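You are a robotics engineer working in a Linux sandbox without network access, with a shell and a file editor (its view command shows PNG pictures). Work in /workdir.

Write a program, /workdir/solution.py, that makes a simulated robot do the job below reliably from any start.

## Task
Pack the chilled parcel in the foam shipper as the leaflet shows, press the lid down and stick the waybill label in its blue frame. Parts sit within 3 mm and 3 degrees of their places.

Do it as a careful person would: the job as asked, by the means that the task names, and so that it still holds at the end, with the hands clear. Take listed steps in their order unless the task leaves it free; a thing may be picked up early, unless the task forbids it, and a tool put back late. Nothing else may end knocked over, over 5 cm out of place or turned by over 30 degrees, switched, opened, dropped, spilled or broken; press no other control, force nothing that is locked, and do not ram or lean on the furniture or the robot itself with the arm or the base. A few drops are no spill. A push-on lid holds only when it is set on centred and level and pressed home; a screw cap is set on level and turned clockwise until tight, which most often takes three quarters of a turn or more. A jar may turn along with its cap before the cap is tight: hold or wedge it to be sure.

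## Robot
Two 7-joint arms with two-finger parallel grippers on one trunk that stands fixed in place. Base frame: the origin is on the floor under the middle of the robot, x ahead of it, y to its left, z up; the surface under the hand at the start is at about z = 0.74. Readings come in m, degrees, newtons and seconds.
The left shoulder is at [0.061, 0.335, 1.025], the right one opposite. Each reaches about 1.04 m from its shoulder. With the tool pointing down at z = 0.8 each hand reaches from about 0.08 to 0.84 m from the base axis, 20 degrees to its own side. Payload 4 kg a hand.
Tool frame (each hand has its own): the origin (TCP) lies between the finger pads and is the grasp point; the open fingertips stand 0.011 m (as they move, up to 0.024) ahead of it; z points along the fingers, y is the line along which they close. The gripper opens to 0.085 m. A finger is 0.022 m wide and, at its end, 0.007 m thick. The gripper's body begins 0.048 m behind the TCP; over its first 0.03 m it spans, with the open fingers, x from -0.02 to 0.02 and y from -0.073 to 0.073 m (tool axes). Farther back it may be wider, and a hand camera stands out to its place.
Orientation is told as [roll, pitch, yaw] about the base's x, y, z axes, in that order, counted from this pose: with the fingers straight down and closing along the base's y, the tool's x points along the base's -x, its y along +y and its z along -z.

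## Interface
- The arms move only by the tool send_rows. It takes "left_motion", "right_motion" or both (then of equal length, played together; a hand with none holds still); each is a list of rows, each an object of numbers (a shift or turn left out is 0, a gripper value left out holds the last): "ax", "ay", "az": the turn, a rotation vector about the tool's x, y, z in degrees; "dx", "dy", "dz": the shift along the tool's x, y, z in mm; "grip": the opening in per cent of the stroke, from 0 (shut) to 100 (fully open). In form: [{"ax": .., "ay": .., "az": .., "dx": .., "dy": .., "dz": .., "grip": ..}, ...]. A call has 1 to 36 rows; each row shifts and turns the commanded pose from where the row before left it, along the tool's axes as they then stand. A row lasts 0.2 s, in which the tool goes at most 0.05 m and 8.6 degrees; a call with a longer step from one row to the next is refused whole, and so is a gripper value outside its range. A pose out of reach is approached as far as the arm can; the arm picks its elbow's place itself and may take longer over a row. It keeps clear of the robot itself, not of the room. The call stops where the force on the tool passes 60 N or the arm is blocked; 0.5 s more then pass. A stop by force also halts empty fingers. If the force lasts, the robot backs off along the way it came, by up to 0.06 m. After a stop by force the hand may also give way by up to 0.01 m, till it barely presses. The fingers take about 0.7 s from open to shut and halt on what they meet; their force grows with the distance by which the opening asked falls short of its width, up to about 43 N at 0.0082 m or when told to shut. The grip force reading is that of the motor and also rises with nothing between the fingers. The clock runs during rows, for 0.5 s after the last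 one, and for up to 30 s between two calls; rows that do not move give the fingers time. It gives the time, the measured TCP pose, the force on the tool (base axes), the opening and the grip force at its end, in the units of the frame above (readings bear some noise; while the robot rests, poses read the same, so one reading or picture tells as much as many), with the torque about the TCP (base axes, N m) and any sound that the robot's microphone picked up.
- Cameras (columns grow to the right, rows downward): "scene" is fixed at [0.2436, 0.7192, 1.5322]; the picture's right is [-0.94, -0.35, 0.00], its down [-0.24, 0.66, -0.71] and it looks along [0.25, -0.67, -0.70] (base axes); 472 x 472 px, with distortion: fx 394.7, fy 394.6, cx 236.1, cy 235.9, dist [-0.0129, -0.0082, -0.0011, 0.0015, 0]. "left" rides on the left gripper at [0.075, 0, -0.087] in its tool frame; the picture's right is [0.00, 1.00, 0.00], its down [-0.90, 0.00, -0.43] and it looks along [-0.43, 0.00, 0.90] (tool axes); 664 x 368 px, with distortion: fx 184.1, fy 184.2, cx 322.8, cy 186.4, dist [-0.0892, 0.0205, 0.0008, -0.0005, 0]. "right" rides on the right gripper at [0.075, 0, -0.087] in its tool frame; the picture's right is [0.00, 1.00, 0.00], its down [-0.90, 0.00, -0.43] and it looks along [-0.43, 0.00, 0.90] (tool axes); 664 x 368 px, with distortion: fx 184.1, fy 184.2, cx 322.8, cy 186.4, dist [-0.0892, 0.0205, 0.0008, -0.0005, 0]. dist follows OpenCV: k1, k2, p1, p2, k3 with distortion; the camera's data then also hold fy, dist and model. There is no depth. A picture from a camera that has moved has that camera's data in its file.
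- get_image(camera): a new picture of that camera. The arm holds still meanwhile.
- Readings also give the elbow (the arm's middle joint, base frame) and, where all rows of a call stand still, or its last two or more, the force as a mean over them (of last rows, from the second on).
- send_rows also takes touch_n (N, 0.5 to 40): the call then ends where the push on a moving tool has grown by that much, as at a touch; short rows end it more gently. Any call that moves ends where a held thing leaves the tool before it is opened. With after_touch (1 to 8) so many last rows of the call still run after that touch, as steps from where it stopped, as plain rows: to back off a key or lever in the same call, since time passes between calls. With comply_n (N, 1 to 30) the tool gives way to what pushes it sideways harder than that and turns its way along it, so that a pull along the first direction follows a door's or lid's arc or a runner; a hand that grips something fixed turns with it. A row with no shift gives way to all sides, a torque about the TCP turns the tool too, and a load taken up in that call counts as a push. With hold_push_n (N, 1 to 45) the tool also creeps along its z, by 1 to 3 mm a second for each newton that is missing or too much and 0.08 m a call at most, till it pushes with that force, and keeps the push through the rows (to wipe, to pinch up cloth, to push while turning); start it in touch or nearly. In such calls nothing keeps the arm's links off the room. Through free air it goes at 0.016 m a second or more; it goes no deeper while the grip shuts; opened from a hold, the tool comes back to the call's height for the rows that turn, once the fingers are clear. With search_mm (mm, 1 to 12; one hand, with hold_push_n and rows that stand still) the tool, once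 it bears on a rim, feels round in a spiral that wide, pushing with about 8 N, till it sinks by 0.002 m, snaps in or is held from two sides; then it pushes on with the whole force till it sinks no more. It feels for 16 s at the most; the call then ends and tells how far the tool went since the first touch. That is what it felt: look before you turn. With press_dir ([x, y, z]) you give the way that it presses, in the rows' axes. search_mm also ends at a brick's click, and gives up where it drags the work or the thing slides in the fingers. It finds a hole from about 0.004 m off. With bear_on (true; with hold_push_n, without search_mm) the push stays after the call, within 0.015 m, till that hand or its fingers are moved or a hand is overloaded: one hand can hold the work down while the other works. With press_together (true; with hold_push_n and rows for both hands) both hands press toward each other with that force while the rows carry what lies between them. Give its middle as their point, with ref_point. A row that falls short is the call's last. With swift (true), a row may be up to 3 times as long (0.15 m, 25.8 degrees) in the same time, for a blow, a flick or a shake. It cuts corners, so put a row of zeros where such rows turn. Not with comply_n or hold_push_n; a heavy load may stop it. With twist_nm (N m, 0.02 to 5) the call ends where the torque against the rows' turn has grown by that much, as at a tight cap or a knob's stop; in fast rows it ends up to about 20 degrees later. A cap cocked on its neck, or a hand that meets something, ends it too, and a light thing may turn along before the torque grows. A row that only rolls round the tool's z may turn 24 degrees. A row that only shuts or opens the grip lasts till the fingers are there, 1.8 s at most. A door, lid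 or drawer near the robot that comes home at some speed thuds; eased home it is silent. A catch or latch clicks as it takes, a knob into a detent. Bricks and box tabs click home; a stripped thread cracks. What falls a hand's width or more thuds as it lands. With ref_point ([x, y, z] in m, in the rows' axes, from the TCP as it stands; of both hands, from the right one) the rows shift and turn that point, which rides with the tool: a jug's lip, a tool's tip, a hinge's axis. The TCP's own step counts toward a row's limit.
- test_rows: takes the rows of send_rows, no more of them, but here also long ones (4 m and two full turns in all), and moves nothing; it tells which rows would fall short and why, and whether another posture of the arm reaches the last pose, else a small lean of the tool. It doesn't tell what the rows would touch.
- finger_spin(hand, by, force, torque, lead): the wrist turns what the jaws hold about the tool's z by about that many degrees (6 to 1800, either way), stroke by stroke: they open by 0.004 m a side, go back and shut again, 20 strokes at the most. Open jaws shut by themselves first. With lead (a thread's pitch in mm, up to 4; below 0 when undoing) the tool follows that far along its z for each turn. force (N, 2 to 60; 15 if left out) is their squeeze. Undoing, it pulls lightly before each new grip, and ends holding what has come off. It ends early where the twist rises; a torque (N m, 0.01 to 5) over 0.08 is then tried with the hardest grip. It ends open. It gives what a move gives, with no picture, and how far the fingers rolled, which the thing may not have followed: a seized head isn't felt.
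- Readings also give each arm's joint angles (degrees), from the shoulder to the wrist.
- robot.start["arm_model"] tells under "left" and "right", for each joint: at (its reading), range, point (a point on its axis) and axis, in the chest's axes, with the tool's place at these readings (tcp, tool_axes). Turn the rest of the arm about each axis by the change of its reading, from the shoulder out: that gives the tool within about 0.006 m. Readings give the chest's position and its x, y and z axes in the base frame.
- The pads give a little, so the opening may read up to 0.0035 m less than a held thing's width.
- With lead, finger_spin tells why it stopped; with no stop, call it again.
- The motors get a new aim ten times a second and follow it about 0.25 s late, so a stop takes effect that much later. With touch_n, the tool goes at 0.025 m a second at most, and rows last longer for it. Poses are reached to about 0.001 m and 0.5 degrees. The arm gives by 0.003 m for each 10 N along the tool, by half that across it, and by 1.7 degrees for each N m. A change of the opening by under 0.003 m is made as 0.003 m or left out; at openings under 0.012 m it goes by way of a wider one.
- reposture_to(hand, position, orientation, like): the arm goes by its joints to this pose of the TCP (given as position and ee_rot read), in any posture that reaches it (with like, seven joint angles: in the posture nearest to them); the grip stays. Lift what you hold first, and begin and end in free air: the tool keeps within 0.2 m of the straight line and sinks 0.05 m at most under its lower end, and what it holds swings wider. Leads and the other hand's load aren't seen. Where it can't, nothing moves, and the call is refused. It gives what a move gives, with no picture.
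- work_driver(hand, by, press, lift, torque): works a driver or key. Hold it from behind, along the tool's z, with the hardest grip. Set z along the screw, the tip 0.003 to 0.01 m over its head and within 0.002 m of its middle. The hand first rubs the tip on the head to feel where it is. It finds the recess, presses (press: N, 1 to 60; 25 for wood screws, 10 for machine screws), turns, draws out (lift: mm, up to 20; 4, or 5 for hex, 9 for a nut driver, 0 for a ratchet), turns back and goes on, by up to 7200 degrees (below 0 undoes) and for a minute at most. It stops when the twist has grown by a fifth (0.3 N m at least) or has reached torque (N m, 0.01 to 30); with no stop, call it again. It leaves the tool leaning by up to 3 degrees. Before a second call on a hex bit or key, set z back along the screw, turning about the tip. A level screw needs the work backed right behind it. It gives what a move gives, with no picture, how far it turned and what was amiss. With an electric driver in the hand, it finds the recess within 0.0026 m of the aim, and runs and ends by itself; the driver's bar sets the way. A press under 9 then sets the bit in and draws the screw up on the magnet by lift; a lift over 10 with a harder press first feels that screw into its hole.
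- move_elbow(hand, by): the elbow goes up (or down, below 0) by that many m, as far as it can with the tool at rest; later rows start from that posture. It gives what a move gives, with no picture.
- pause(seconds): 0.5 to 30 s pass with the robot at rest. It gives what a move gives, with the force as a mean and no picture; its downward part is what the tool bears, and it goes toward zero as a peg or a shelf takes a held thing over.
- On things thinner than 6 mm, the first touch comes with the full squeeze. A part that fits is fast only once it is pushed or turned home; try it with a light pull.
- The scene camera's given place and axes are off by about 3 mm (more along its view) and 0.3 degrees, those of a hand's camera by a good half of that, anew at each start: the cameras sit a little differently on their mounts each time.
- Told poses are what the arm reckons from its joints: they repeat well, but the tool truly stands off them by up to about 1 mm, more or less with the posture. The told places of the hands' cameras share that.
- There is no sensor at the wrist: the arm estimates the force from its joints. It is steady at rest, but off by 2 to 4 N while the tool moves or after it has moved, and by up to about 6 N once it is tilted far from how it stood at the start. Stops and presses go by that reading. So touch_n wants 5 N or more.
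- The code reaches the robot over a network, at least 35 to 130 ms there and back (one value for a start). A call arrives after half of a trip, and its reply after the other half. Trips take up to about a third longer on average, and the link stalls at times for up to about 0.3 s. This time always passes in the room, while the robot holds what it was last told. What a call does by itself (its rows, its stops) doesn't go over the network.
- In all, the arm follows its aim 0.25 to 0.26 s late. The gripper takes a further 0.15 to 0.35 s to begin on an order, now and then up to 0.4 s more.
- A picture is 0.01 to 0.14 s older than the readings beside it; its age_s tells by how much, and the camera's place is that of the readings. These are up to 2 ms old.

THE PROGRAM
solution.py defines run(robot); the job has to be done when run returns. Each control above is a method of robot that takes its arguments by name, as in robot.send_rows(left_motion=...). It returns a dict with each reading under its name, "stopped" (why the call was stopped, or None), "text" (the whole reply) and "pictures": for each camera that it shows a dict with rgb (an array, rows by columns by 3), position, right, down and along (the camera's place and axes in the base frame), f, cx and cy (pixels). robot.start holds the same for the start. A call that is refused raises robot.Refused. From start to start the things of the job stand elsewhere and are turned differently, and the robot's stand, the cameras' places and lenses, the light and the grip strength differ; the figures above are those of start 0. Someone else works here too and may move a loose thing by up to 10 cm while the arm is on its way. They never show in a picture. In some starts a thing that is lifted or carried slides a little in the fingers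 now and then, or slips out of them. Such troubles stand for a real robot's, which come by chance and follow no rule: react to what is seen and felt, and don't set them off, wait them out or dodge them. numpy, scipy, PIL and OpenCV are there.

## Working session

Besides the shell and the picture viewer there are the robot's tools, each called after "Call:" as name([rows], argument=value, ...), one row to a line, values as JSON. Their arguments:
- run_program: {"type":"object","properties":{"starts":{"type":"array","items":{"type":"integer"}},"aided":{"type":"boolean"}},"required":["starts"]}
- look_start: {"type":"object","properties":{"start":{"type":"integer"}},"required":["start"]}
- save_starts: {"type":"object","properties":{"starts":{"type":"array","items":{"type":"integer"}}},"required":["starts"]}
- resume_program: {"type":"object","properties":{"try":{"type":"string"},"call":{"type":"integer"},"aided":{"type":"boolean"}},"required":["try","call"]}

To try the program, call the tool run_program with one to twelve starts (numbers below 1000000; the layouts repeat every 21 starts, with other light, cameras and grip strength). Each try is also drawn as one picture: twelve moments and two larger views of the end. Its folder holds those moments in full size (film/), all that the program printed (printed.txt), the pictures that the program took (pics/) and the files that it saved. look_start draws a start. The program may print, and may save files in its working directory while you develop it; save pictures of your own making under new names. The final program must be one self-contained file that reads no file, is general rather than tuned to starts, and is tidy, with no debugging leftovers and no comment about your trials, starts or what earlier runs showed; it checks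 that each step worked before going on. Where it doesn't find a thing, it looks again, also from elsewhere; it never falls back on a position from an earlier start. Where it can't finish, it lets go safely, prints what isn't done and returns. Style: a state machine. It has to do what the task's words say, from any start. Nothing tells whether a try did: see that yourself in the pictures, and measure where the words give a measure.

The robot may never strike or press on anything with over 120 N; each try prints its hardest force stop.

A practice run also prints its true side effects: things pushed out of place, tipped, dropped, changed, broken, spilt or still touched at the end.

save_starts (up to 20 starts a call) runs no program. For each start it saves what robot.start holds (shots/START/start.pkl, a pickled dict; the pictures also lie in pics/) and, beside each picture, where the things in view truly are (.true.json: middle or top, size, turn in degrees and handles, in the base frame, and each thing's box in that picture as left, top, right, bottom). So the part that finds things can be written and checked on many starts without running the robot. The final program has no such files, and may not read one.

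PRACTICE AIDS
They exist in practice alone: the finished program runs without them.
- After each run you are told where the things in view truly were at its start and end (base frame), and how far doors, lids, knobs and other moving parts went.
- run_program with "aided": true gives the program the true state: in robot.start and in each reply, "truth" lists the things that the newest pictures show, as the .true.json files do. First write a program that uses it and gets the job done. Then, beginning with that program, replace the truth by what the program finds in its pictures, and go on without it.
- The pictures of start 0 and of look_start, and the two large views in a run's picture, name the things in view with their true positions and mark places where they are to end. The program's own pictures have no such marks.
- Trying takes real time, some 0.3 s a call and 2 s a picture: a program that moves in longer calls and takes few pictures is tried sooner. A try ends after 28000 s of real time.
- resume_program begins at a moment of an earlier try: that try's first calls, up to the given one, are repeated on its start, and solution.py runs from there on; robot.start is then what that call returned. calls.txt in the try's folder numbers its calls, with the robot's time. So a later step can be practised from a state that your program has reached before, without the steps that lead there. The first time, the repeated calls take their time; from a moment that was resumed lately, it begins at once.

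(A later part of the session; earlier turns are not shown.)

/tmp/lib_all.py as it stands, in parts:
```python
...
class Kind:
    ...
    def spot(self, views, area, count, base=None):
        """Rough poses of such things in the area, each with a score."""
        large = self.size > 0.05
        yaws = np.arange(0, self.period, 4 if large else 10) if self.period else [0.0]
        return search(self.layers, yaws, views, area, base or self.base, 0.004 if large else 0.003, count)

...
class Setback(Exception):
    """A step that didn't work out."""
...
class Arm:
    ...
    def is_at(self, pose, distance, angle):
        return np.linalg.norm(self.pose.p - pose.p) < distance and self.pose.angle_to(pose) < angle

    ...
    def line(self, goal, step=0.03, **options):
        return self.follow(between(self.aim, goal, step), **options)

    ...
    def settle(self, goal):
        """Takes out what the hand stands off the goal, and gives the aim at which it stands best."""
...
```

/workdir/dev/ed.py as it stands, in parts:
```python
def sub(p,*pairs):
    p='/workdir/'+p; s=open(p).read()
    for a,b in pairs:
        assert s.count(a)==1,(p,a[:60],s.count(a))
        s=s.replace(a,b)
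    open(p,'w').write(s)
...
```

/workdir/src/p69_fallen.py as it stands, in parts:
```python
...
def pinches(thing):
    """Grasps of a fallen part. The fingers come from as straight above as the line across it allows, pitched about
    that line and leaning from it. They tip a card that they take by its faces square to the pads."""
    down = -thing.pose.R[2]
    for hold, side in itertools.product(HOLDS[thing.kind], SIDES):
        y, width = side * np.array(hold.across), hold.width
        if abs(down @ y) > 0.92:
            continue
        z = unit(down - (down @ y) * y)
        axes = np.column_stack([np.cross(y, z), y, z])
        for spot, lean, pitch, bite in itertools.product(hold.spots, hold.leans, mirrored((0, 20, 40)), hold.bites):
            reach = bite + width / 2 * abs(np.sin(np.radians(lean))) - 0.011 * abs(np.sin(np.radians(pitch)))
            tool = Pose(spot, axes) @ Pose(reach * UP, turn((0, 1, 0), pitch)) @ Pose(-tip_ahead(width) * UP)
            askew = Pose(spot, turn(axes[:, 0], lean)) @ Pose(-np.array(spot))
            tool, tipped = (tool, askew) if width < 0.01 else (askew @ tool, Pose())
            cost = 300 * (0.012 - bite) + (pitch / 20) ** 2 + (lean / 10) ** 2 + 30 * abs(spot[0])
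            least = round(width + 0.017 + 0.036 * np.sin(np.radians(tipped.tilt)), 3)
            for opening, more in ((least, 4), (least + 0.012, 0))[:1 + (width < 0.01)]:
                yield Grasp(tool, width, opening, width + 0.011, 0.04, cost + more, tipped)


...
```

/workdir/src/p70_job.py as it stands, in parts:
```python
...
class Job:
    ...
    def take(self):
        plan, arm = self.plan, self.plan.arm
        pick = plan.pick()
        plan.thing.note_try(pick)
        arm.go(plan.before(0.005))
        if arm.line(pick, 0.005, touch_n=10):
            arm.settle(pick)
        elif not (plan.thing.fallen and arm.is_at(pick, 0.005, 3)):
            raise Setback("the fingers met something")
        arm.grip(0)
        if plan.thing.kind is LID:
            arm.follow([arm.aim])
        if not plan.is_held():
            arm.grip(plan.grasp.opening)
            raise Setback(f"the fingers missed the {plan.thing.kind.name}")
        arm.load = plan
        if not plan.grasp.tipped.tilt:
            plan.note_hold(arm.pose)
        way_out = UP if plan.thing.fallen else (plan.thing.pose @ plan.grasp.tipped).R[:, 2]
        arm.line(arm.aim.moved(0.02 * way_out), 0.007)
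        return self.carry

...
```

```bash
cd /workdir; cat lg.sh; sed -n 120,200p dev/d_log.py; for s in 14 1; do echo "#### $s"; grep -n -A9 '^== take' runs/075_start$s/log.txt | grep -v 'fit\[' | cut -c1-170 | sed -n 10,75p; done
```

```text
#!/bin/bash
# lg.sh run [from [to]] : compact log
f=$(ls -d /workdir/runs/$1*|head -1)/log.txt
sed 's/ q \[[^]]*\]//; s/ \[0.273, 0.156, 0.0[0-9]*\]//; s/; the commanded pose.*//' $f | cut -c1-${W:-170} | sed -n "${2:-1},${3:-\$}p"
        job.__dict__.setdefault('drags', 0)
        if hasattr(job.room, 'furniture'): job.room.furniture[0] = (Pose(), [TRUNK])
        job.__dict__.setdefault('sought', job.plan and job.plan.thing)
        for a in job.arms: a.calibrated = True; a.__dict__.setdefault('load', None)
        if not hasattr(job.room, 'furniture'):
            rack = job.room.one(RACK).pose
            job.room.furniture = [(Pose(), [TRUNK]), (rack @ LEAFLET_FOOT, [LEAFLET]), (rack, NEXT_STATIONS + [BACK_WALL])]
    else:
        job = Job(spy)
    spy.job = job
    def traced(name):
        f = getattr(Job, name)
        def state():
            spy.state = name; t0 = time.process_time()
            p = job.plan
            dlog('== %s #%d t%.1f %s' % (name, spy.n, job.link.readings.get('clock', 0), ('%s %s pitch %d lean %d depth %d cost %.0f' % (p.thing.kind.name, p.arm.hand, np.degrees(np.arcsin(p.grasp.tool.R[2, 0])), p.grasp.tipped.tilt, p.grasp.depth * 1000, p.cost)) if p and name == 'approach' else ''))
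            if name in ('choose', 'inspect_divider') and spy.last == 'seek':
                th = job.sought; t = spy.true(th, th.middle())
                dlog('     FOUND', th.kind.name, th.middle().round(3).tolist(), 'tilt %.0f' % th.pose.tilt, th.fallen, t and ('err', r1(t['centre'] - th.middle()), 'tilt', t['tilt']))
            spy.last = name
            if name == 'let_go': dlog('     LETGO', r1((p.arm.pose.p - p.put(job.room).p) @ job.room.one(SHIPPER).pose.R))
            if name in SNAP_STATES: snapshot(job, name, spy.n)
            if STOP_AT and STOP_AT(job, name): return None
            try:
                return f(job)
            except Setback as e:
                dlog('!! setback', e); raise
            except ValueError:
                dlog(traceback.format_exc()); raise
        state.__name__ = name
        return state
    for name in STATE_NAMES:
        if hasattr(Job, name): setattr(job, name, traced(name))
    try:
        if HOOK: HOOK(job, spy)
        else: run_from(job, RESUME[1]) if RESUME else job.run()
    except Exception:
        dlog(traceback.format_exc()); print(traceback.format_exc()[-600:])
    dlog('== end t%.1f' % job.link.readings.get('clock', 0))
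def run_from(job, name):
    real = job.survey
    def once():
        job.survey = real
        return getattr(job, name)
    job.survey = once
    job.run()
STATE_NAMES = 'inspect_divider survey take_stock seek choose approach take hand_over drag carry insert set_down set_lid let_go inspect inspect_lid press_lid recover retry show_divider seek_shipper sight_label pinch_label post_watcher lay_label stick_label press_label inspect_label finish'.split()
SNAP_STATES = 'choose recover seek hand_over drag pinch_label post_watcher lay_label stick_label show_divider'.split()
def tr(spy, *names):
    for t in spy.truth or []:
        if t['name'] in names: dlog('     truth', t['name'], t['centre'], 'yaw', t['yaw'], 'tilt', t['tilt'], t['foot_top_z'], t['size'])
def snap_path(run, n):
    import glob
    return glob.glob('/workdir/runs/%s/snap/%04d_*.pkl' % (run, n))[0]
def relink(job, spy):
    job.link = Link(spy)
    for a in job.arms: a.link = job.link
#### 14
50-  #48 t64.8 send_ r n1 [0.8064, -0.122, 0.7859] F [-0.9, -1.6, 1.3] w 0.0028 31.0 q [3, 79, -51, 26, 42, 72, 70] 
51-  #49 t66.2 send_ r n4 [0.8027, -0.1227, 0.8046] F [-1.7, -1.9, -0.6] w 0.0028 31.5 q [3, 77, -51, 26, 42, 73, 69] 
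52-== carry #49 t66.2 
53-  FORCED DROP long divider row 6
54-  #51 t70.9 send_ r n15 [0.5899, -0.1105, 0.8955] F [-2.0, -1.3, 0.4] w 0.0 28.3 q [-12, 52, -58, 79, 38, 62, 43] heard: thud
55-!! setback the right arm was stopped on its way
56-== recover #51 t70.9 
--
118:== take #105 t152.0 
119-  #106 t153.0 send_ r n2 [0.6467, -0.0275, 0.8073] F [-0.3, -0.8, 0.2] w 0.0613 0.2 q [11, 70, -52, 49, 49, 78, 41] 
120-  #107 t155.8 send_ r n11 [0.6477, -0.0278, 0.7616] F [-0.5, -1.1, 1.1] w 0.0613 0.0 q [11, 73, -52, 51, 52, 74, 40] 
121-  #108 t156.8 send_ r n2 [0.6466, -0.0286, 0.7631] F [-1.2, -0.2, 0.2] w 0.0613 0.1 q [11, 73, -52, 51, 52, 74, 39] 
122-  #109 t157.8 send_ r n2 [0.6469, -0.0269, 0.7629] F [-1.9, -1.8, 0.5] w 0.0613 0.1 q [11, 73, -52, 51, 52, 74, 40] 
123-  #110 t158.8 send_ r n2 [0.6464, -0.0285, 0.763] F [-0.4, -1.1, -0.3] w 0.0613 0.1 q [11, 73, -52, 51, 52, 74, 39] 
124-  #111 t160.6 send_ r n1 [0.6471, -0.0275, 0.7658] F [-0.5, -0.9, 5.5] w 0.0 26.4 q [11, 72, -52, 51, 52, 74, 39] 
125-  #112 t162.6 send_ r n1 [0.6471, -0.0278, 0.7661] F [-0.7, -1.8, 0.1] w 0.0616 0.1 q [11, 73, -52, 51, 51, 74, 40] 
126-!! setback the fingers missed the long divider
127-== recover #112 t162.6 
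--
152:== take #134 t195.6 
153-  #135 t196.6 send_ r n2 [0.6483, -0.1599, 0.8079] F [-1.6, -1.3, 1.3] w 0.0613 0.1 q [1, 59, -35, 65, 33, 66, 53] 
154-  #136 t199.4 send_ r n11 [0.6486, -0.1598, 0.7633] F [-1.8, -1.7, 1.1] w 0.0613 0.0 q [1, 63, -35, 66, 35, 61, 51] 
155-  #137 t200.4 send_ r n2 [0.6479, -0.1588, 0.7633] F [-1.1, -1.4, 1.3] w 0.0613 0.1 q [1, 62, -35, 66, 35, 61, 51] 
156-  #138 t202.0 send_ r n1 [0.6486, -0.1586, 0.7661] F [0.0, -2.5, 5.1] w 0.0 25.5 q [1, 62, -35, 66, 35, 61, 51] heard: thud
157-  #139 t204.0 send_ r n1 [0.6485, -0.1589, 0.7657] F [-0.6, -1.4, 0.4] w 0.0613 0.1 q [1, 62, -35, 66, 35, 61, 51] 
158-!! setback the fingers missed the long divider
159-== recover #139 t204.0 
160-  #140 t206.7 send_ r n10 [0.6479, -0.1592, 0.8656] F [-1.3, -1.4, 1.0] w 0.0613 0.1 q [1, 55, -37, 62, 31, 72, 54] 
161-  #141 t207.7 send_ l n2 [0.4202, 0.4491, 1.0206] F [-0.3, -1.0, 0.6] w 0.0851 0.1 q [-4, 11, 17, 99, -4, 70, 23] 
--
184:== take #161 t236.6 
185-  #162 t237.6 send_ r n2 [0.6539, -0.0136, 0.8075] F [-2.3, -1.2, 0.5] w 0.0613 0.0 q [16, 68, -40, 44, 38, 76, 44] 
186-  #163 t240.4 send_ r n11 [0.654, -0.0142, 0.7627] F [-1.1, -1.7, 1.6] w 0.0613 0.1 q [16, 71, -38, 47, 38, 72, 44] 
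187-  #164 t242.3 send_ r n1 [0.654, -0.0141, 0.7629] F [-1.0, -1.7, 1.6] w 0.0431 35.8 q [16, 71, -38, 47, 38, 72, 44] 
188-  #165 t243.7 send_ r n4 [0.6544, -0.0134, 0.7827] F [-0.6, -2.2, 0.7] w 0.0431 35.7 q [16, 70, -39, 46, 38, 74, 44] 
189-== carry #165 t243.7 
190-== hand_over #165 t243.7 
191-  #167 t249.0 send_ r n23 [0.6397, -0.0156, 0.963] F [-2.7, -2.5, -1.7] w 0.0431 34.8 q [-11, 62, -55, 58, 1, 65, -23] 
192-  #169 t251.7 send_ l n10 [0.5718, 0.0739, 1.0352] F [-0.2, -1.0, -0.5] w 0.0199 0.1 q [4, 37, 0, 73, -46, 80, 6] 
193-  #170 t252.9 send_ l n3 [0.5672, 0.0461, 1.0072] F [0.9, -0.6, 1.2] w 0.0199 0.1 q [7, 38, 0, 76, -48, 75, 7] 
--
233:== take #199 t303.6 
234-  #200 t304.7 send_ r n2 [0.7337, -0.1508, 0.8192] F [-1.3, -2.0, 0.0] w 0.0204 0.0 q [2, 71, -52, 40, 51, 80, 57] 
235-  #201 t307.1 send_ r n9 [0.7341, -0.1504, 0.7837] F [-0.1, -1.5, 0.6] w 0.0204 0.1 q [2, 74, -51, 42, 52, 76, 56] 
236-  #202 t308.3 send_ r n1 [0.7342, -0.1503, 0.784] F [0.0, -1.5, 0.8] w 0.0028 30.8 q [2, 74, -51, 42, 51, 76, 56] 
237-  #203 t309.7 send_ r n4 [0.733, -0.1497, 0.8037] F [-1.5, -1.5, 0.8] w 0.0028 31.1 q [2, 73, -53, 41, 52, 79, 56] 
238-== carry #203 t309.7 
239-  FORCED DROP short divider row 6
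240-  #205 t314.2 send_ r n15 [0.5873, -0.1331, 0.8938] F [-0.3, -1.7, 0.2] w 0.0 29.5 q [0, 48, -43, 74, 34, 69, 7] 
241-!! setback the right arm was stopped on its way
242-== recover #205 t314.2 
--
268:== take #227 t343.8 
269-  #228 t344.7 send_ r n2 [0.6068, -0.1307, 0.808] F [-0.3, -2.3, 0.4] w 0.0613 0.1 q [8, 53, -24, 74, 22, 58, 27] 
270-  #229 t347.5 send_ r n11 [0.6065, -0.1312, 0.7628] F [-2.1, -0.6, 2.4] w 0.0613 0.0 q [8, 56, -23, 75, 24, 53, 26] 
271-  #230 t349.1 send_ r n1 [0.6083, -0.1309, 0.7661] F [-0.6, -2.0, 4.6] w 0.0 25.4 q [8, 56, -23, 75, 24, 54, 26] 
272-  #231 t351.4 send_ r n1 [0.6083, -0.1308, 0.766] F [-2.4, -1.2, 0.8] w 0.0616 0.1 q [8, 56, -23, 75, 24, 54, 26] 
273-!! setback the fingers missed the short divider
274-== recover #231 t351.4 
275-  #232 t353.9 send_ r n10 [0.6067, -0.1313, 0.8656] F [-1.3, -3.0, 1.0] w 0.0616 0.0 q [8, 49, -25, 71, 20, 65, 28] 
276-  #233 t354.9 send_ l n2 [0.4197, 0.4494, 1.0195] F [-0.1, -0.1, -0.1] w 0.0851 0.1 q [4, 12, 28, 99, -5, 70, 25] 
277-== seek #233 t354.9 
--
299:== take #253 t382.9 
300-  #254 t383.9 send_ r n2 [0.6367, -0.0733, 0.8081] F [-0.4, -3.0, 1.3] w 0.0613 0.0 q [18, 57, -15, 60, 14, 64, 30] 
301-  #255 t386.7 send_ r n11 [0.6366, -0.0731, 0.7631] F [-0.8, -0.6, 1.2] w 0.0613 0.0 q [18, 61, -14, 62, 14, 59, 29] 
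#### 1
50-  #47 t60.5 send_ l n4 [0.7577, 0.0331, 0.8047] F [0.6, 0.6, -2.3] w 0.0028 32.3 q [13, 73, -31, 30, 22, 70, 65] 
51-== carry #47 t60.5 
52-  FORCED DROP long divider row 5
53-  #49 t64.9 send_ l n14 [0.6514, 0.0156, 0.8949] F [1.3, 0.8, -0.3] w 0.0 29.6 q [15, 50, -26, 63, 20, 59, 22] 
54-!! setback the left arm was stopped on its way
55-== recover #49 t64.9 
--
82:== take #73 t97.8 
83-  #74 t98.8 send_ r n2 [0.6658, -0.0599, 0.8085] F [-0.1, 1.2, -0.8] w 0.0613 0.0 q [24, 61, 0, 49, 0, 70, -87] 
84-  #75 t101.4 send_ r n10 [0.6687, -0.058, 0.7728] F [-0.7, -0.2, 7.9] w 0.0627 3.9 q [23, 63, -2, 52, 2, 64, -88] 
85-  #76 t102.3 send_ r n2 [0.6711, -0.0568, 0.7719] F [3.3, 1.8, 13.0] w 0.0636 6.0 q [23, 64, -2, 50, 2, 65, -88] 
86-  #77 t103.8 send_ r n2 [0.6708, -0.057, 0.7716] F [6.7, 3.3, 19.5] w 0.0647 9.8 q [23, 64, -2, 50, 2, 65, -88] 
87-  #78 t104.8 send_ r n2 [0.6702, -0.0572, 0.7713] F [8.5, 4.6, 24.2] w 0.0652 12.5 q [23, 64, -2, 51, 1, 64, -88] 
88-  #79 t106.0 send_ r n1 [0.6677, -0.06, 0.7716] F [-1.4, 1.5, 0.3] w 0.0 30.1 q [23, 64, -2, 50, 1, 66, -88] stops so far: 1, the hardest at 60 N stopped in row 1 (rig
89-  #80 t108.0 send_ r n1 [0.667, -0.0603, 0.7717] F [0.4, 0.6, -2.2] w 0.0616 0.1 q [23, 64, -2, 50, 1, 66, -88] stops so far: 1, the hardest at 60 N
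90-!! setback the fingers missed the long divider
91-== recover #80 t108.0 
--
171:== take #155 t261.9 
172-  #156 t262.9 send_ r n2 [0.6653, -0.0623, 0.8086] F [-0.4, -0.1, -2.0] w 0.0613 0.1 q [28, 61, 12, 50, -11, 70, -81] stops so far: 3, the hardest at 60 N
173-  #157 t265.7 send_ r n11 [0.6654, -0.0628, 0.7642] F [0.3, 1.7, 1.1] w 0.0613 0.4 q [28, 64, 12, 52, -12, 65, -80] stops so far: 3, the hardest at 60 N
174-  #158 t267.4 send_ r n1 [0.6681, -0.061, 0.7715] F [2.2, 2.0, 7.8] w 0.0 27.3 q [28, 64, 12, 52, -12, 65, -81] stops so far: 3, the hardest at 60 N
175-  #159 t269.9 send_ r n1 [0.6675, -0.0611, 0.7721] F [-0.4, -0.5, -0.9] w 0.0608 0.0 q [28, 64, 12, 52, -12, 65, -81] stops so far: 3, the hardest at 60 N
176-!! setback the fingers missed the long divider
177-== recover #159 t269.9 
178-  #160 t272.4 send_ r n10 [0.6656, -0.0626, 0.8661] F [-0.5, -0.6, -2.7] w 0.0608 0.1 q [28, 58, 12, 46, -11, 78, -82] stops so far: 3, the hardest at 60 N
179-  #161 t273.4 send_ l n2 [0.4192, 0.4496, 1.0198] F [2.7, -0.5, -0.4] w 0.0851 0.0 q [3, 12, 26, 99, -6, 70, 25] stops so far: 3, the hardest at 60 N
180-== seek #161 t273.4 
--
228:== take #206 t356.3 
229-  #207 t357.3 send_ l n2 [0.5571, 0.1219, 0.8074] F [0.7, 0.6, -0.2] w 0.0613 0.1 q [8, 40, -9, 102, -22, 25, 66] stops so far: 3, the hardest at 60 N
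230-  #208 t359.8 send_ l n10 [0.564, 0.1075, 0.7656] F [2.0, -0.6, -1.6] w 0.0613 0.0 q [9, 46, -10, 101, -22, 20, 66] stops so far: 3, the hardest at 60 N
231-  #209 t360.8 send_ l n2 [0.5644, 0.1085, 0.7659] F [1.5, -0.4, -1.0] w 0.0613 0.0 q [9, 46, -10, 101, -22, 20, 66] stops so far: 3, the hardest at 60 N
232-  #210 t362.7 send_ l n1 [0.5646, 0.1084, 0.766] F [1.1, -0.9, 1.2] w 0.044 36.6 q [9, 46, -10, 101, -22, 20, 66] stops so far: 3, the hardest at 60 N
233-  #211 t364.1 send_ l n4 [0.5644, 0.1094, 0.7852] F [1.4, -0.3, -2.9] w 0.044 36.6 q [10, 44, -8, 101, -24, 23, 67] stops so far: 3, the hardest at 60 N
234-== carry #211 t364.1 
235-== hand_over #211 t364.1 
236-  #213 t367.1 send_ l n25 [0.5715, 0.0972, 0.9253] F [1.4, -1.5, -1.0] w 0.0084 1.4 q [25, 25, 1, 107, 3, 19, 69] heard: thud stops so far: 3, the hardest at 60 N sto
237-!! setback the left arm was stopped on its way
--
264:== take #235 t396.5 
265-  #236 t397.4 send_ l n2 [0.5935, 0.0884, 0.8084] F [0.5, -0.8, -2.3] w 0.0613 0.0 q [5, 50, -16, 82, -10, 45, 83] stops so far: 3, the hardest at 60 N
266-  #237 t400.0 send_ l n10 [0.593, 0.0728, 0.7651] F [0.0, -2.5, -1.4] w 0.0613 0.0 q [7, 54, -15, 82, -11, 40, 83] stops so far: 3, the hardest at 60 N
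267-  #238 t401.0 send_ l n2 [0.5937, 0.0737, 0.7655] F [-0.1, -2.1, -0.6] w 0.0613 0.1 q [7, 54, -15, 82, -11, 40, 83] stops so far: 3, the hardest at 60 N
268-  #239 t402.8 send_ l n1 [0.5942, 0.0738, 0.7663] F [2.7, -1.3, 1.1] w 0.0 29.3 q [7, 54, -15, 82, -11, 40, 83] stops so far: 3, the hardest at 60 N
269-  #240 t404.3 send_ l n1 [0.5936, 0.0732, 0.7658] F [2.5, -1.6, -2.1] w 0.0608 0.0 q [7, 54, -15, 82, -11, 40, 83] stops so far: 3, the hardest at 60 N
270-!! setback the fingers missed the long divider
271-== recover #240 t404.3 
272-  #241 t406.9 send_ l n10 [0.5943, 0.0735, 0.8693] F [1.2, -1.0, -2.2] w 0.0608 0.1 q [7, 45, -15, 78, -10, 52, 79] stops so far: 3, the hardest at 60 N
273-  #242 t407.9 send_ r n2 [0.42, -0.4495, 1.0212] F [1.1, 2.7, -3.8] w 0.0851 0.1 q [-16, 12, 3, 98, -1, 70, 19] stops so far: 3, the hardest at 60 N
--
296:== take #262 t436.6 
297-  #263 t437.6 send_ l n2 [0.598, 0.0934, 0.7996] F [0.0, -0.8, 1.0] w 0.0608 0.0 q [15, 55, 19, 85, -65, 65, -48] stops so far: 3, the hardest at 60 N
298-  #264 t440.1 send_ l n10 [0.5963, 0.0639, 0.7654] F [0.4, -0.8, -2.3] w 0.0608 0.1 q [16, 58, 17, 84, -68, 61, -47] stops so far: 3, the hardest at 60 N
299-  #265 t442.1 send_ l n1 [0.5963, 0.0638, 0.7655] F [2.1, -1.5, -0.6] w 0.0 29.8 q [16, 59, 17, 84, -68, 61, -46] stops so far: 3, the hardest at 60 N
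300-  #266 t443.7 send_ l n1 [0.5962, 0.0639, 0.7657] F [1.4, -1.3, -1.5] w 0.0613 0.0 q [16, 59, 17, 84, -68, 61, -46] stops so far: 3, the hardest at 60 N
301-!! setback the fingers missed the long divider
302-== recover #266 t443.7 
303-  #267 t446.3 send_ l n10 [0.5967, 0.0648, 0.8709] F [1.7, -1.7, -2.8] w 0.0613 0.0 q [18, 48, 20, 83, -62, 68, -57] stops so far: 3, the hardest at 60 N
304-  #268 t447.2 send_ r n2 [0.42, -0.4496, 1.0213] F [-0.3, 1.4, -2.2] w 0.0851 0.1 q [-16, 12, 3, 98, -1, 70, 19] stops so far: 3, the hardest at 60 N
305-== seek #268 t447.2 
--
355:== take #316 t526.1 
356-  #317 t527.1 send_ l n2 [0.607, 0.1072, 0.8083] F [1.2, 0.0, 0.1] w 0.0608 0.1 q [13, 53, -18, 72, 16, 58, 61] stops so far: 3, the hardest at 60 N
357-  #318 t528.6 send_ l n10 [0.6117, 0.1058, 0.8034] F [0.8, -1.0, -1.0] w 0.0613 0.0 q [14, 53, -17, 72, 17, 56, 60] stops so far: 3, the hardest at 60 N stopped in ro
358-!! setback the fingers met something
```

```bash
cd /workdir; cat dev/show.py; W=150 ./lg.sh 075_start1 56 84 | grep -v 'fit\['; W=150 ./lg.sh 075_start11 | grep -n 'FOUND\|== take\|missed\|w 0.0[0-4]' | sed -n 12,70p | cut -c1-150
```

```text
# show.py out cols scale run:n,n,n [run:n ...]  (overlay of true poses if OV=1)
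from off import *
ims=[]; sc=float(sys.argv[3])
for a in sys.argv[4:]:
    run,ns=a.split(':'); P=load_pics(run)
    for n in map(int,ns.split(',')):
        v,l,S=runview(run,n,P)
        if not os.environ.get('MASK'): v.clear[:]=1
        im=overlay(v,[],1); im=cv2.resize(im,None,fx=sc,fy=sc,interpolation=cv2.INTER_CUBIC)
        cv2.putText(im,'%s #%d %s %s'%(run,n,l[0],l[1]),(3,12),0,0.45,(0,255,255)); ims.append(im)
c=int(sys.argv[2]); H=max(i.shape[0] for i in ims);W=max(i.shape[1] for i in ims)
ims=[cv2.copyMakeBorder(i,0,H-i.shape[0],0,W-i.shape[1],0) for i in ims]
while len(ims)%c: ims.append(np.zeros_like(ims[0]))
cv2.imwrite('/workdir/v/'+sys.argv[1]+'.png',np.vstack([np.hstack(ims[i:i+c]) for i in range(0,len(ims),c)]))
  #50 t65.9 send_ l n2 [0.6515, 0.0156, 0.8962] F [0.8, -0.5, -1.4] w 0.0 30.1 
  #51 t66.9 send_ r n2 [0.4199, -0.4503, 1.021] F [0.0, 1.5, -2.7] w 0.0851 0.0 
== retry #51 t66.9 
== seek #51 t66.9 
  #53 t69.2 send_ l n7 [0.4989, -0.0465, 0.8928] F [1.6, -1.8, -1.0] w 0.0851 0.0 
  #54 pic left
  #56 t71.4 send_ l n5 [0.6289, 0.0288, 0.9211] F [1.4, -1.0, -1.1] w 0.0851 0.0 
  #57 pic left
  #59 t73.7 send_ l n5 [0.631, 0.1818, 0.892] F [2.0, -2.0, -0.9] w 0.0851 0.0 
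  #60 pic left
  #62 t77.2 send_ l n5 [0.66, 0.0926, 0.8807] F [0.1, -0.8, -1.4] w 0.0851 0.1 
  #63 pic left
  #65 t79.5 send_ l n5 [0.5496, 0.0499, 0.8708] F [2.4, -0.6, -2.0] w 0.0851 0.1 
  #66 pic left
  #68 t81.7 send_ l n5 [0.5669, -0.0669, 0.8803] F [0.2, -1.4, -1.3] w 0.0851 0.1 
  #69 pic left
== choose #69 t81.7 
     FOUND long divider [0.636, -0.001, 0.741] tilt 90 True ('err', [-0.5, -0.3, 2.5], 'tilt', 88)
== approach #69 t81.7 long divider right pitch 0 lean 0 depth 40 cost 23
  #71 t94.3 send_ l n14 [0.4208, 0.451, 1.0207] F [1.0, -3.0, -2.3] w 0.0851 0.0 
  #73 t97.8 send_ r n14 [0.6656, -0.0603, 0.8216] F [1.0, 3.1, -2.7] w 0.0613 0.1 
== take #73 t97.8 
  #74 t98.8 send_ r n2 [0.6658, -0.0599, 0.8085] F [-0.1, 1.2, -0.8] w 0.0613 0.0 
  #75 t101.4 send_ r n10 [0.6687, -0.058, 0.7728] F [-0.7, -0.2, 7.9] w 0.0627 3.9 
84:  #75 t101.4 send_ r n2 [0.7638, -0.1442, 0.8292] F [0.7, 0.4, -2.3] w 0.032 0.0 
85:  #76 t104.0 send_ r n10 [0.7633, -0.1283, 0.7865] F [0.8, -1.3, -0.7] w 0.032 0.0 
86:  #77 t105.3 send_ r n1 [0.7631, -0.1283, 0.7866] F [0.1, -1.5, -0.8] w 0.0027 17.2 
87:  #78 t106.7 send_ r n4 [0.7638, -0.1284, 0.8069] F [0.6, 0.1, -1.0] w 0.0027 17.1 
90:  #80 t110.2 send_ r n13 [0.5693, -0.0292, 0.9367] F [2.2, -0.3, -2.1] w 0.0027 17.5 
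98:  #87 t121.2 send_ r n9 [0.5845, -0.1147, 0.8993] F [0.1, 0.2, -1.5] w 0.0027 17.8 
102:  #89 t124.0 send_ r n11 [0.5841, -0.1148, 0.8521] F [1.3, 0.0, 0.0] w 0.0027 17.6 
103:  #90 t125.0 send_ r n2 [0.5831, -0.1158, 0.8522] F [1.8, -0.3, -0.5] w 0.0027 17.3 
104:  #91 t125.9 send_ r n2 [0.5834, -0.1138, 0.8521] F [1.0, -1.0, -1.1] w 0.0027 17.8 
105:  #92 t126.9 send_ r n2 [0.5834, -0.115, 0.8523] F [0.1, 0.3, -0.2] w 0.0027 17.3 
106:  #93 t132.2 send_ r n23 [0.5828, -0.1149, 0.7955] F [1.6, -1.4, 0.1] w 0.0027 17.7 stopped in row 23 (right hand): the force on the tool changed 
109:  #94 t133.3 send_ r n1 [0.5828, -0.1149, 0.7955] F [1.8, -1.3, -0.9] w 0.0139 0.0 
110:  #95 t135.5 send_ r n8 [0.5831, -0.1146, 0.895] F [1.0, -1.0, -1.5] w 0.0139 0.1 
118:  #99 t140.4 send_ r n6 [0.6888, -0.0404, 0.831] F [0.9, -0.7, -0.3] w 0.0204 0.0 
121:== take #100 t140.4 
122:  #101 t141.5 send_ r n2 [0.6878, -0.0398, 0.8176] F [1.3, -1.0, -0.9] w 0.0204 0.0 
123:  #102 t143.8 send_ r n9 [0.6881, -0.0396, 0.7826] F [1.7, -0.1, 1.1] w 0.0204 0.1 
124:  #103 t145.2 send_ r n1 [0.688, -0.0396, 0.7824] F [1.4, 0.0, 0.6] w 0.0027 16.7 
125:  #104 t146.6 send_ r n4 [0.6895, -0.0397, 0.803] F [0.0, -0.7, -1.0] w 0.0027 17.3 
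153:     FOUND short divider [0.606, -0.064, 0.802] tilt 94 True ('err', [1.1, -0.0, -0.1], 'tilt', 92)
161:== take #133 t188.3 
167:!! setback the fingers missed the short divider
203:     FOUND short divider [0.629, -0.088, 0.803] tilt 93 True ('err', [0.3, 0.5, 0.4], 'tilt', 92)
210:== take #175 t243.5 
214:  #179 t249.6 send_ r n1 [0.5998, -0.1141, 0.8233] F [0.8, 1.4, -1.5] w 0.0439 21.6 
215:  #180 t251.0 send_ r n4 [0.5995, -0.1143, 0.8439] F [1.1, -0.3, -4.0] w 0.0439 22.0 
218:  #182 t253.0 send_ r n7 [0.5369, -0.0302, 0.9834] F [0.3, 0.8, -2.0] w 0.0439 21.9 
219:  #184 t260.3 send_ l n27 [0.5146, 0.0971, 0.9941] F [-3.7, 1.7, 2.0] w 0.0201 0.1 
220:  #185 t261.5 send_ l n3 [0.5395, 0.0677, 0.9812] F [-3.7, 3.2, 1.7] w 0.0201 0.1 
221:  #186 t264.2 send_ l n11 [0.5711, 0.0328, 0.9646] F [-4.2, 2.2, 1.2] w 0.0201 0.0 
222:  #187 t265.4 send_ l n1 [0.5711, 0.0329, 0.9648] F [-4.2, 2.3, 1.4] w 0.0027 17.3 
228:  #193 t278.3 send_ l n29 [0.591, -0.0073, 0.9291] F [-0.9, 0.3, -1.3] w 0.0027 17.1 
237:  #200 t289.9 send_ l n4 [0.5653, -0.1059, 0.8956] F [0.5, 0.5, 0.0] w 0.0027 17.6 
241:  #202 t292.8 send_ l n11 [0.5667, -0.1054, 0.8481] F [-1.1, 1.0, 0.1] w 0.0027 17.2 
242:  #203 t297.9 send_ l n23 [0.5665, -0.1062, 0.7923] F [-1.6, 1.4, -0.5] w 0.0027 17.4 stopped in row 23 (left hand): the force on the tool changed
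245:  #204 t299.1 send_ l n1 [0.5665, -0.1062, 0.7923] F [-1.5, 1.3, -1.1] w 0.0139 0.1 
246:  #205 t301.2 send_ l n8 [0.5669, -0.1059, 0.895] F [-0.7, 1.1, -1.3] w 0.0139 0.0 
255:  #211 t310.4 send_ r n15 [0.7236, -0.0991, 0.8304] F [1.5, 0.1, -0.5] w 0.0204 0.1 
258:== take #212 t310.4 
259:  #213 t311.5 send_ r n2 [0.7228, -0.0988, 0.8181] F [0.0, -1.1, -1.3] w 0.0204 0.1 
260:  #214 t313.8 send_ r n9 [0.7229, -0.0986, 0.7827] F [1.4, -0.1, 0.1] w 0.0204 0.0 
261:  #215 t314.8 send_ r n2 [0.7246, -0.0994, 0.7831] F [0.3, 0.2, 0.2] w 0.0204 0.0 
262:  #216 t316.1 send_ r n1 [0.7246, -0.0992, 0.7832] F [0.9, -0.1, -0.1] w 0.0027 17.5 
263:  #217 t317.5 send_ r n4 [0.7242, -0.0991, 0.8036] F [0.5, -0.3, -3.5] w 0.0027 17.1 
291:     FOUND short divider [0.676, -0.028, 0.791] tilt 79 True ('err', [0.9, 0.8, 0.3], 'tilt', 80)
293:  #241 t357.5 send_ r n20 [0.6087, 0.0175, 0.8584] F [1.9, 1.0, -0.6] w 0.0347 0.2 
294:== take #241 t357.5 
295:  #242 t358.5 send_ r n2 [0.6149, 0.0094, 0.8512] F [1.4, 2.5, -2.9] w 0.0347 0.0 
296:  #243 t361.1 send_ r n10 [0.6377, -0.0194, 0.8241] F [0.4, 1.6, -1.3] w 0.0347 0.0 
297:  #244 t362.5 send_ r n1 [0.6418, -0.0196, 0.8287] F [7.5, 1.7, 1.3] w 0.0065 21.0 
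298:  #245 t364.3 send_ r n1 [0.6418, -0.02, 0.8288] F [2.3, 1.7, -2.6] w 0.0347 0.0 
299:!! setback the fingers missed the short divider
301:  #246 t366.5 send_ r n8 [0.6384, -0.0193, 0.8993] F [1.1, 1.4, -3.4] w 0.0347 0.0 
322:     FOUND short divider [0.676, -0.028, 0.792] tilt 78 True ('err', [1.1, 0.5, -0.5], 'tilt', 79)
325:  #269 t404.1 send_ l n18 [0.6338, 0.0177, 0.8715] F [-1.0, 0.7, 1.4] w 0.0401 0.0 
326:== take #269 t404.1 
327:  #270 t405.1 send_ l n2 [0.6371, 0.0094, 0.8623] F [-1.2, 1.5, 0.8] w 0.0401 0.0 
328:  #271 t407.8 send_ l n11 [0.6461, -0.0194, 0.8288] F [0.3, 2.2, 1.0] w 0.0401 0.0 
329:  #272 t409.2 send_ l n1 [0.6468, -0.0198, 0.8315] F [-1.3, 0.6, 4.6] w 0.0088 21.8 
```

```bash
cd /workdir/dev; python3 show.py a 2 1.4 075_start1:60,69 075_start11:236,238 075_start7:171,174 2>&1 | tail -3; grep -n 'pic ' ../runs/075_start11/log.txt | sed -n 38,52p | cut -c1-40;  grep -n 'pic ' ../runs/075_start7/log.txt | sed -n 32,48p | cut -c1-40
```

```text
    P=P or load_pics(run); l=P[n]; S=load_snap(run,n)
                             ~^^^
KeyError: 238
195:  #167 pic right
197:  #170 pic right
205:  #173 pic right
230:  #196 pic right | true-believed too
238:  #201 pic left | true-believed tool
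249:  #207 pic left | true-believed box 
256:  #212 pic right | true-believed bas
274:  #224 pic right
276:  #227 pic right
278:  #230 pic right
281:  #233 pic right
283:  #236 pic right
285:  #239 pic right
305:  #250 pic right
307:  #253 pic right
183:  #147 pic right | true-believed box
189:  #150 pic right | true-believed bas
206:  #161 pic right
208:  #164 pic right
210:  #167 pic right
213:  #170 pic right
215:  #173 pic right
217:  #176 pic right
237:  #187 pic right
239:  #190 pic right
241:  #193 pic right
244:  #196 pic right
246:  #199 pic right
248:  #202 pic right
269:  #214 pic right
271:  #217 pic right
273:  #220 pic right
```

```bash
cd /workdir/dev; python3 show.py a 2 1.4 075_start1:60,69 075_start11:227,236 075_start7:170,196 2>&1 | tail -3; W=150 ../lg.sh 075_start7 218 262 | grep -v 'fit\[\|pic'
```

```text
== choose #176 t255.3 
     FOUND short divider [0.714, -0.131, 0.758] tilt 91 True ('err', [0.3, 0.7, -1.2], 'tilt', 90)
== approach #176 t255.3 short divider right pitch 0 lean 0 depth 40 cost 12
  #178 t268.6 send_ r n15 [0.7152, -0.1626, 0.8375] F [-0.1, -0.1, 1.2] w 0.0612 0.1 
== take #178 t268.6 
  #179 t269.5 send_ r n2 [0.7158, -0.163, 0.8253] F [-0.1, 0.9, 1.3] w 0.0612 0.1 
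  #180 t272.1 send_ r n10 [0.7143, -0.1624, 0.7799] F [0.7, 0.8, 1.9] w 0.0612 0.1 
  #181 t273.9 send_ r n1 [0.7162, -0.163, 0.7826] F [1.6, 1.3, 5.5] w 0.0 28.8 
  #182 t275.3 send_ r n1 [0.715, -0.1629, 0.7801] F [-0.6, 1.1, 0.4] w 0.0608 0.1 
!! setback the fingers missed the short divider
== recover #182 t275.3 
  #183 t277.6 send_ r n9 [0.7147, -0.1625, 0.8671] F [0.1, 1.6, 0.3] w 0.0608 0.0 
  #184 t278.6 send_ l n2 [0.4196, 0.4499, 1.0196] F [2.2, 0.0, -0.8] w 0.0852 0.0 
== seek #184 t278.6 
  #186 t282.6 send_ r n16 [0.6099, -0.2626, 0.8881] F [-0.6, 2.7, -0.1] w 0.0848 0.1 
  #189 t284.8 send_ r n5 [0.6814, -0.1411, 0.9151] F [-1.1, 0.5, 1.6] w 0.0848 0.2 
  #192 t286.7 send_ r n5 [0.6106, 0.0018, 0.8877] F [-0.6, 2.4, -0.9] w 0.0848 0.0 
  #195 t290.4 send_ r n5 [0.6753, -0.0466, 0.8892] F [-0.1, 0.0, 1.8] w 0.0848 0.0 
  #198 t292.6 send_ r n5 [0.6155, -0.13, 0.8698] F [-0.1, 2.6, 0.7] w 0.0848 0.0 
  #201 t294.8 send_ r n5 [0.6873, -0.2235, 0.8963] F [-1.2, -0.7, 1.6] w 0.0848 0.1 
== choose #202 t294.8 
     FOUND short divider [0.714, -0.131, 0.755] tilt 65 True ('err', [0.4, 0.7, -0.4], 'tilt', 66)
== approach #202 t294.8 short divider right pitch 40 lean 49 depth 40 cost 45
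  #204 t312.3 send_ r n21 [0.7215, -0.2301, 0.8223] F [0.8, 0.8, 1.6] w 0.0601 0.1 
== take #204 t312.3 
  #205 t313.4 send_ r n2 [0.7312, -0.2234, 0.8135] F [-0.4, -1.2, 1.9] w 0.0601 0.0 
  #206 t316.0 send_ r n10 [0.7236, -0.1942, 0.78] F [-0.7, 0.2, 2.3] w 0.0601 0.3 
  #207 t317.0 send_ r n2 [0.7226, -0.1937, 0.7801] F [-1.2, 0.5, 1.8] w 0.0601 0.0 
  #208 t318.5 send_ r n1 [0.722, -0.1943, 0.7904] F [-5.1, -1.7, 17.1] w 0.0088 38.8 
  #209 t321.6 send_ r n1 [0.7195, -0.1943, 0.7967] F [-0.9, -0.3, 1.0] w 0.0601 0.1 
```

View /workdir/v/a.png

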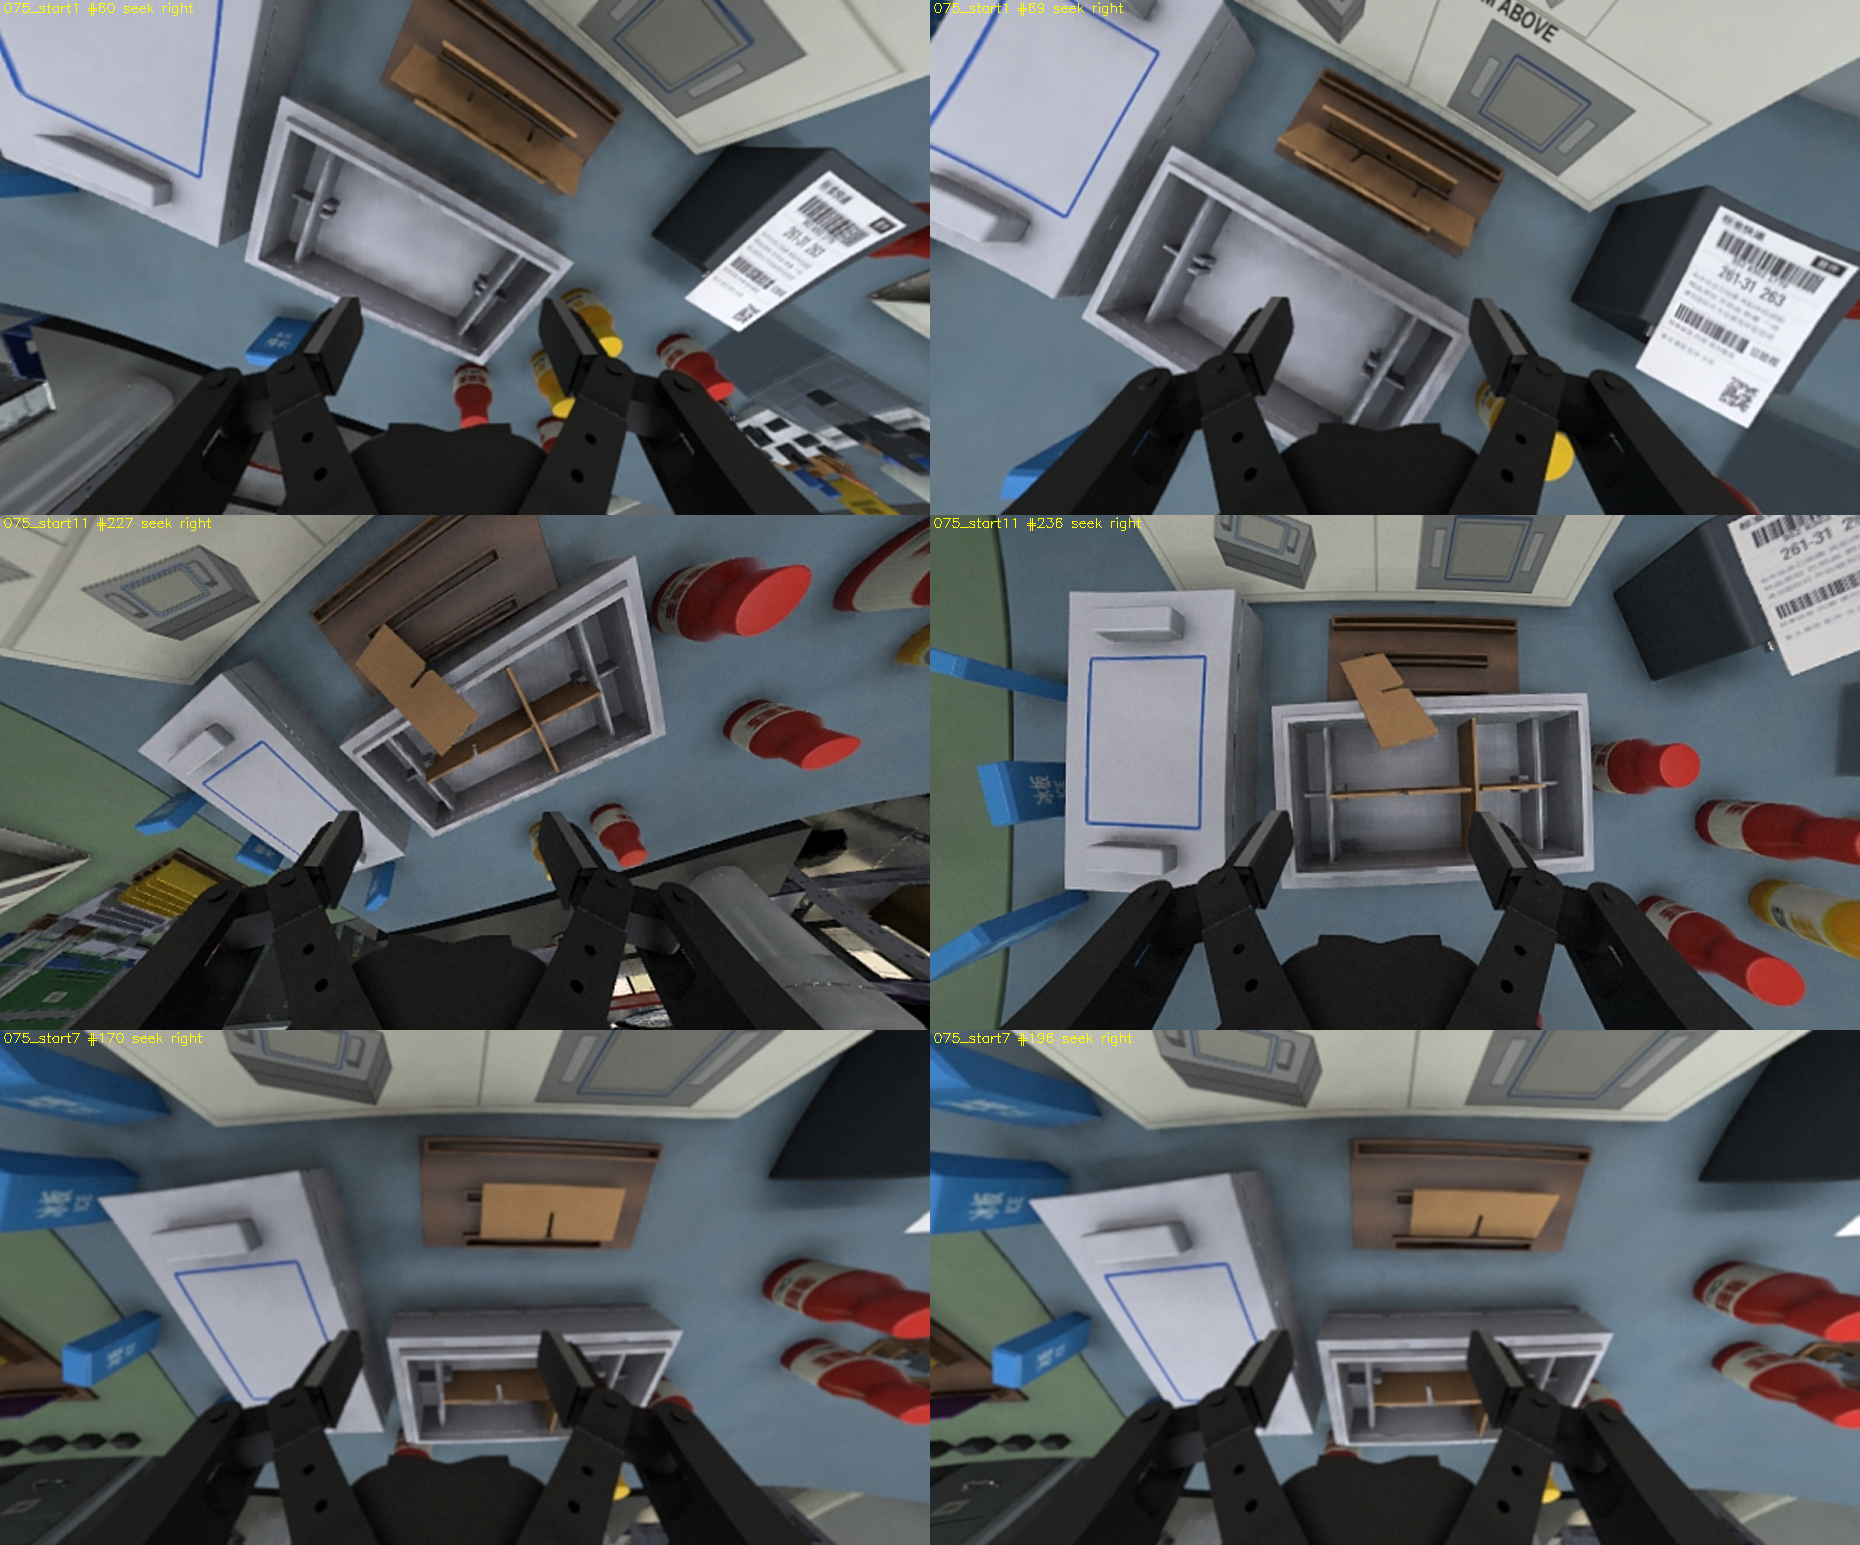

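```bash
cd /workdir/dev; cat > e8.py <<'E'
from ed import *
sub('src/p69_fallen.py',
("cost = 300 * (0.012 - bite) + (pitch / 20) ** 2 + (lean / 10) ** 2 + 30 * abs(spot[0])",
 "cost = 300 * (0.012 - bite) + 0.006 / bite + (pitch / 20) ** 2 + (lean / 10) ** 2 + 30 * abs(spot[0])"))
sub('src/p70_job.py',
("""        if arm.line(pick, 0.005, touch_n=10):
            arm.settle(pick)
        elif not (plan.thing.fallen and arm.is_at(pick, 0.005, 3)):
            raise Setback("the fingers met something")
""","""        came = arm.line(pick, 0.005, touch_n=10)
        if not (arm.is_at(pick, 0.005, 3) if plan.thing.fallen else came):
            raise Setback("the fingers met something")
        if not plan.thing.fallen:
            arm.settle(pick)
"""))
E
python3 e8.py; cat cs.py; sed -n 1,30p t41.py; grep -n "def load_pics" -A8 off.py; grep -n "def load_snap" -A10 off.py
```

```text
# cases of fallen dividers: (run, call, snapshot, views, truth of the dividers)
from off import *
def cases(*runs):
    out=[]
    for d in sum([sorted(glob.glob('/workdir/runs/%s*'%r),key=lambda d:int(d.split('start')[1])) for r in runs],[]):
        P=load_pics(d); last=None
        for f in sorted(glob.glob(d+'/snap/*_seek.pkl')):
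            n=int(os.path.basename(f)[:4]); S=Un(open(f,'rb')).load()
            if not S.get('sought') or S['sought'].kind not in DIVIDERS: continue
            ns=[]
            for k in sorted(k for k in P if k>n):
                if P[k][0]!='seek': break
                ns.append(k)
            if not ns: continue
            ns=ns[:6]; arms={a.hand:a for a in S['arms']}
            T=[]
            for k in ns: T+=[t for t in P[k][4] if t['name'] in('long divider','short divider') and not any(np.linalg.norm(np.subtract(t['centre'],u['centre']))<0.003 and t['name']==u['name'] for u in T)]
            key=np.round(sorted(t['centre'] for t in T),3)
            if last is not None and key.shape==last.shape and np.abs(key-last).max()<0.004: continue
            last=key
            out.append((os.path.basename(d)[1:].replace('_start','/'),n,f,[(P[k],arms[P[k][1]].mount,arms[P[k][1]].gain) for k in ns],T))
    return out
def opened(c):
    S=Un(open(c[2],'rb')).load(); return S,[mkview(*v) for v in c[3]]
if __name__=='__main__':
    C=cases(*sys.argv[1:]); pickle.dump([(a,b,f,[(l,(m.p,m.R),g) for l,m,g in vs],T) for a,b,f,vs,T in C],open('/tmp/cards.pkl','wb')); print(len(C),[(c[0],c[1]) for c in C])
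def load_cases(): return [(a,b,f,[(l,Pose(*m),g) for l,m,g in vs],T) for a,b,f,vs,T in pickle.load(open('/tmp/cards.pkl','rb'))]
# find + refinement on all the cases
from cs import *
def err(pose,kind,T):
    m=pose.at(UP*0.022); T=[t for t in T if t['name']==kind.name]
    if not T: return 'no truth'
    t=min(T,key=lambda t:np.linalg.norm(t['centre']-m))
    return 'e%4.1f tilt %3.0f/%3d'%(1000*np.linalg.norm(t['centre']-m),pose.tilt,t['tilt'])
if __name__=='__main__':
  C=load_cases(); out={}
  for i,c in enumerate(C):
    if i%2!=int(sys.argv[1]): continue
    S,V=opened(c); room,th=S['room'],S['sought']; sight_shipper(room,V); t0=time.time()
    p=LOOKS[th.kind].find(V,room,around(th.pose,0.2),th)
    g=p or LOOKS[th.kind].find(V,room,around(th.pose,0.2),th,True)
    out[i]=g and (g.p,g.R)
    print(i,*c[:2],th.kind.name[:2],'' if p else 'glimpse',g and err(g,th.kind,c[4]),'%.0fs'%(time.time()-t0),flush=True)
  pickle.dump(out,open('/tmp/cf%s.pkl'%sys.argv[1],'wb'))
36:def load_pics(run):
37-    run=glob.glob('/workdir/runs/'+run+'*')[0] if not run.startswith('/') else run
38-    out={}
39-    with open(run+'/pics.pkl','rb') as f:
40-        while True:
41-            try: l=pickle.load(f); out[l[5]]=l
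42-            except EOFError: break
43-    return out
44-class Un(pickle.Unpickler):
47:def load_snap(run,n=10**9):
48-    run=glob.glob('/workdir/runs/'+run+'*')[0] if not run.startswith('/') else run
49-    fs=[f for f in sorted(glob.glob(run+'/snap/*.pkl'))]
50-    if not fs: return {'arms':[]}
51-    f=([f for f in fs if int(os.path.basename(f)[:4])<=n] or fs[:1])[-1]
52-    return Un(open(f,'rb')).load()
53-def runview(run,n,P=None):
54-    P=P or load_pics(run); l=P[n]; S=load_snap(run,n)
55-    a=[a for a in S['arms'] if a.hand==l[1]]
56-    return (mkview(l,a[0].mount,a[0].gain) if a else mkview(l)),l,S
```

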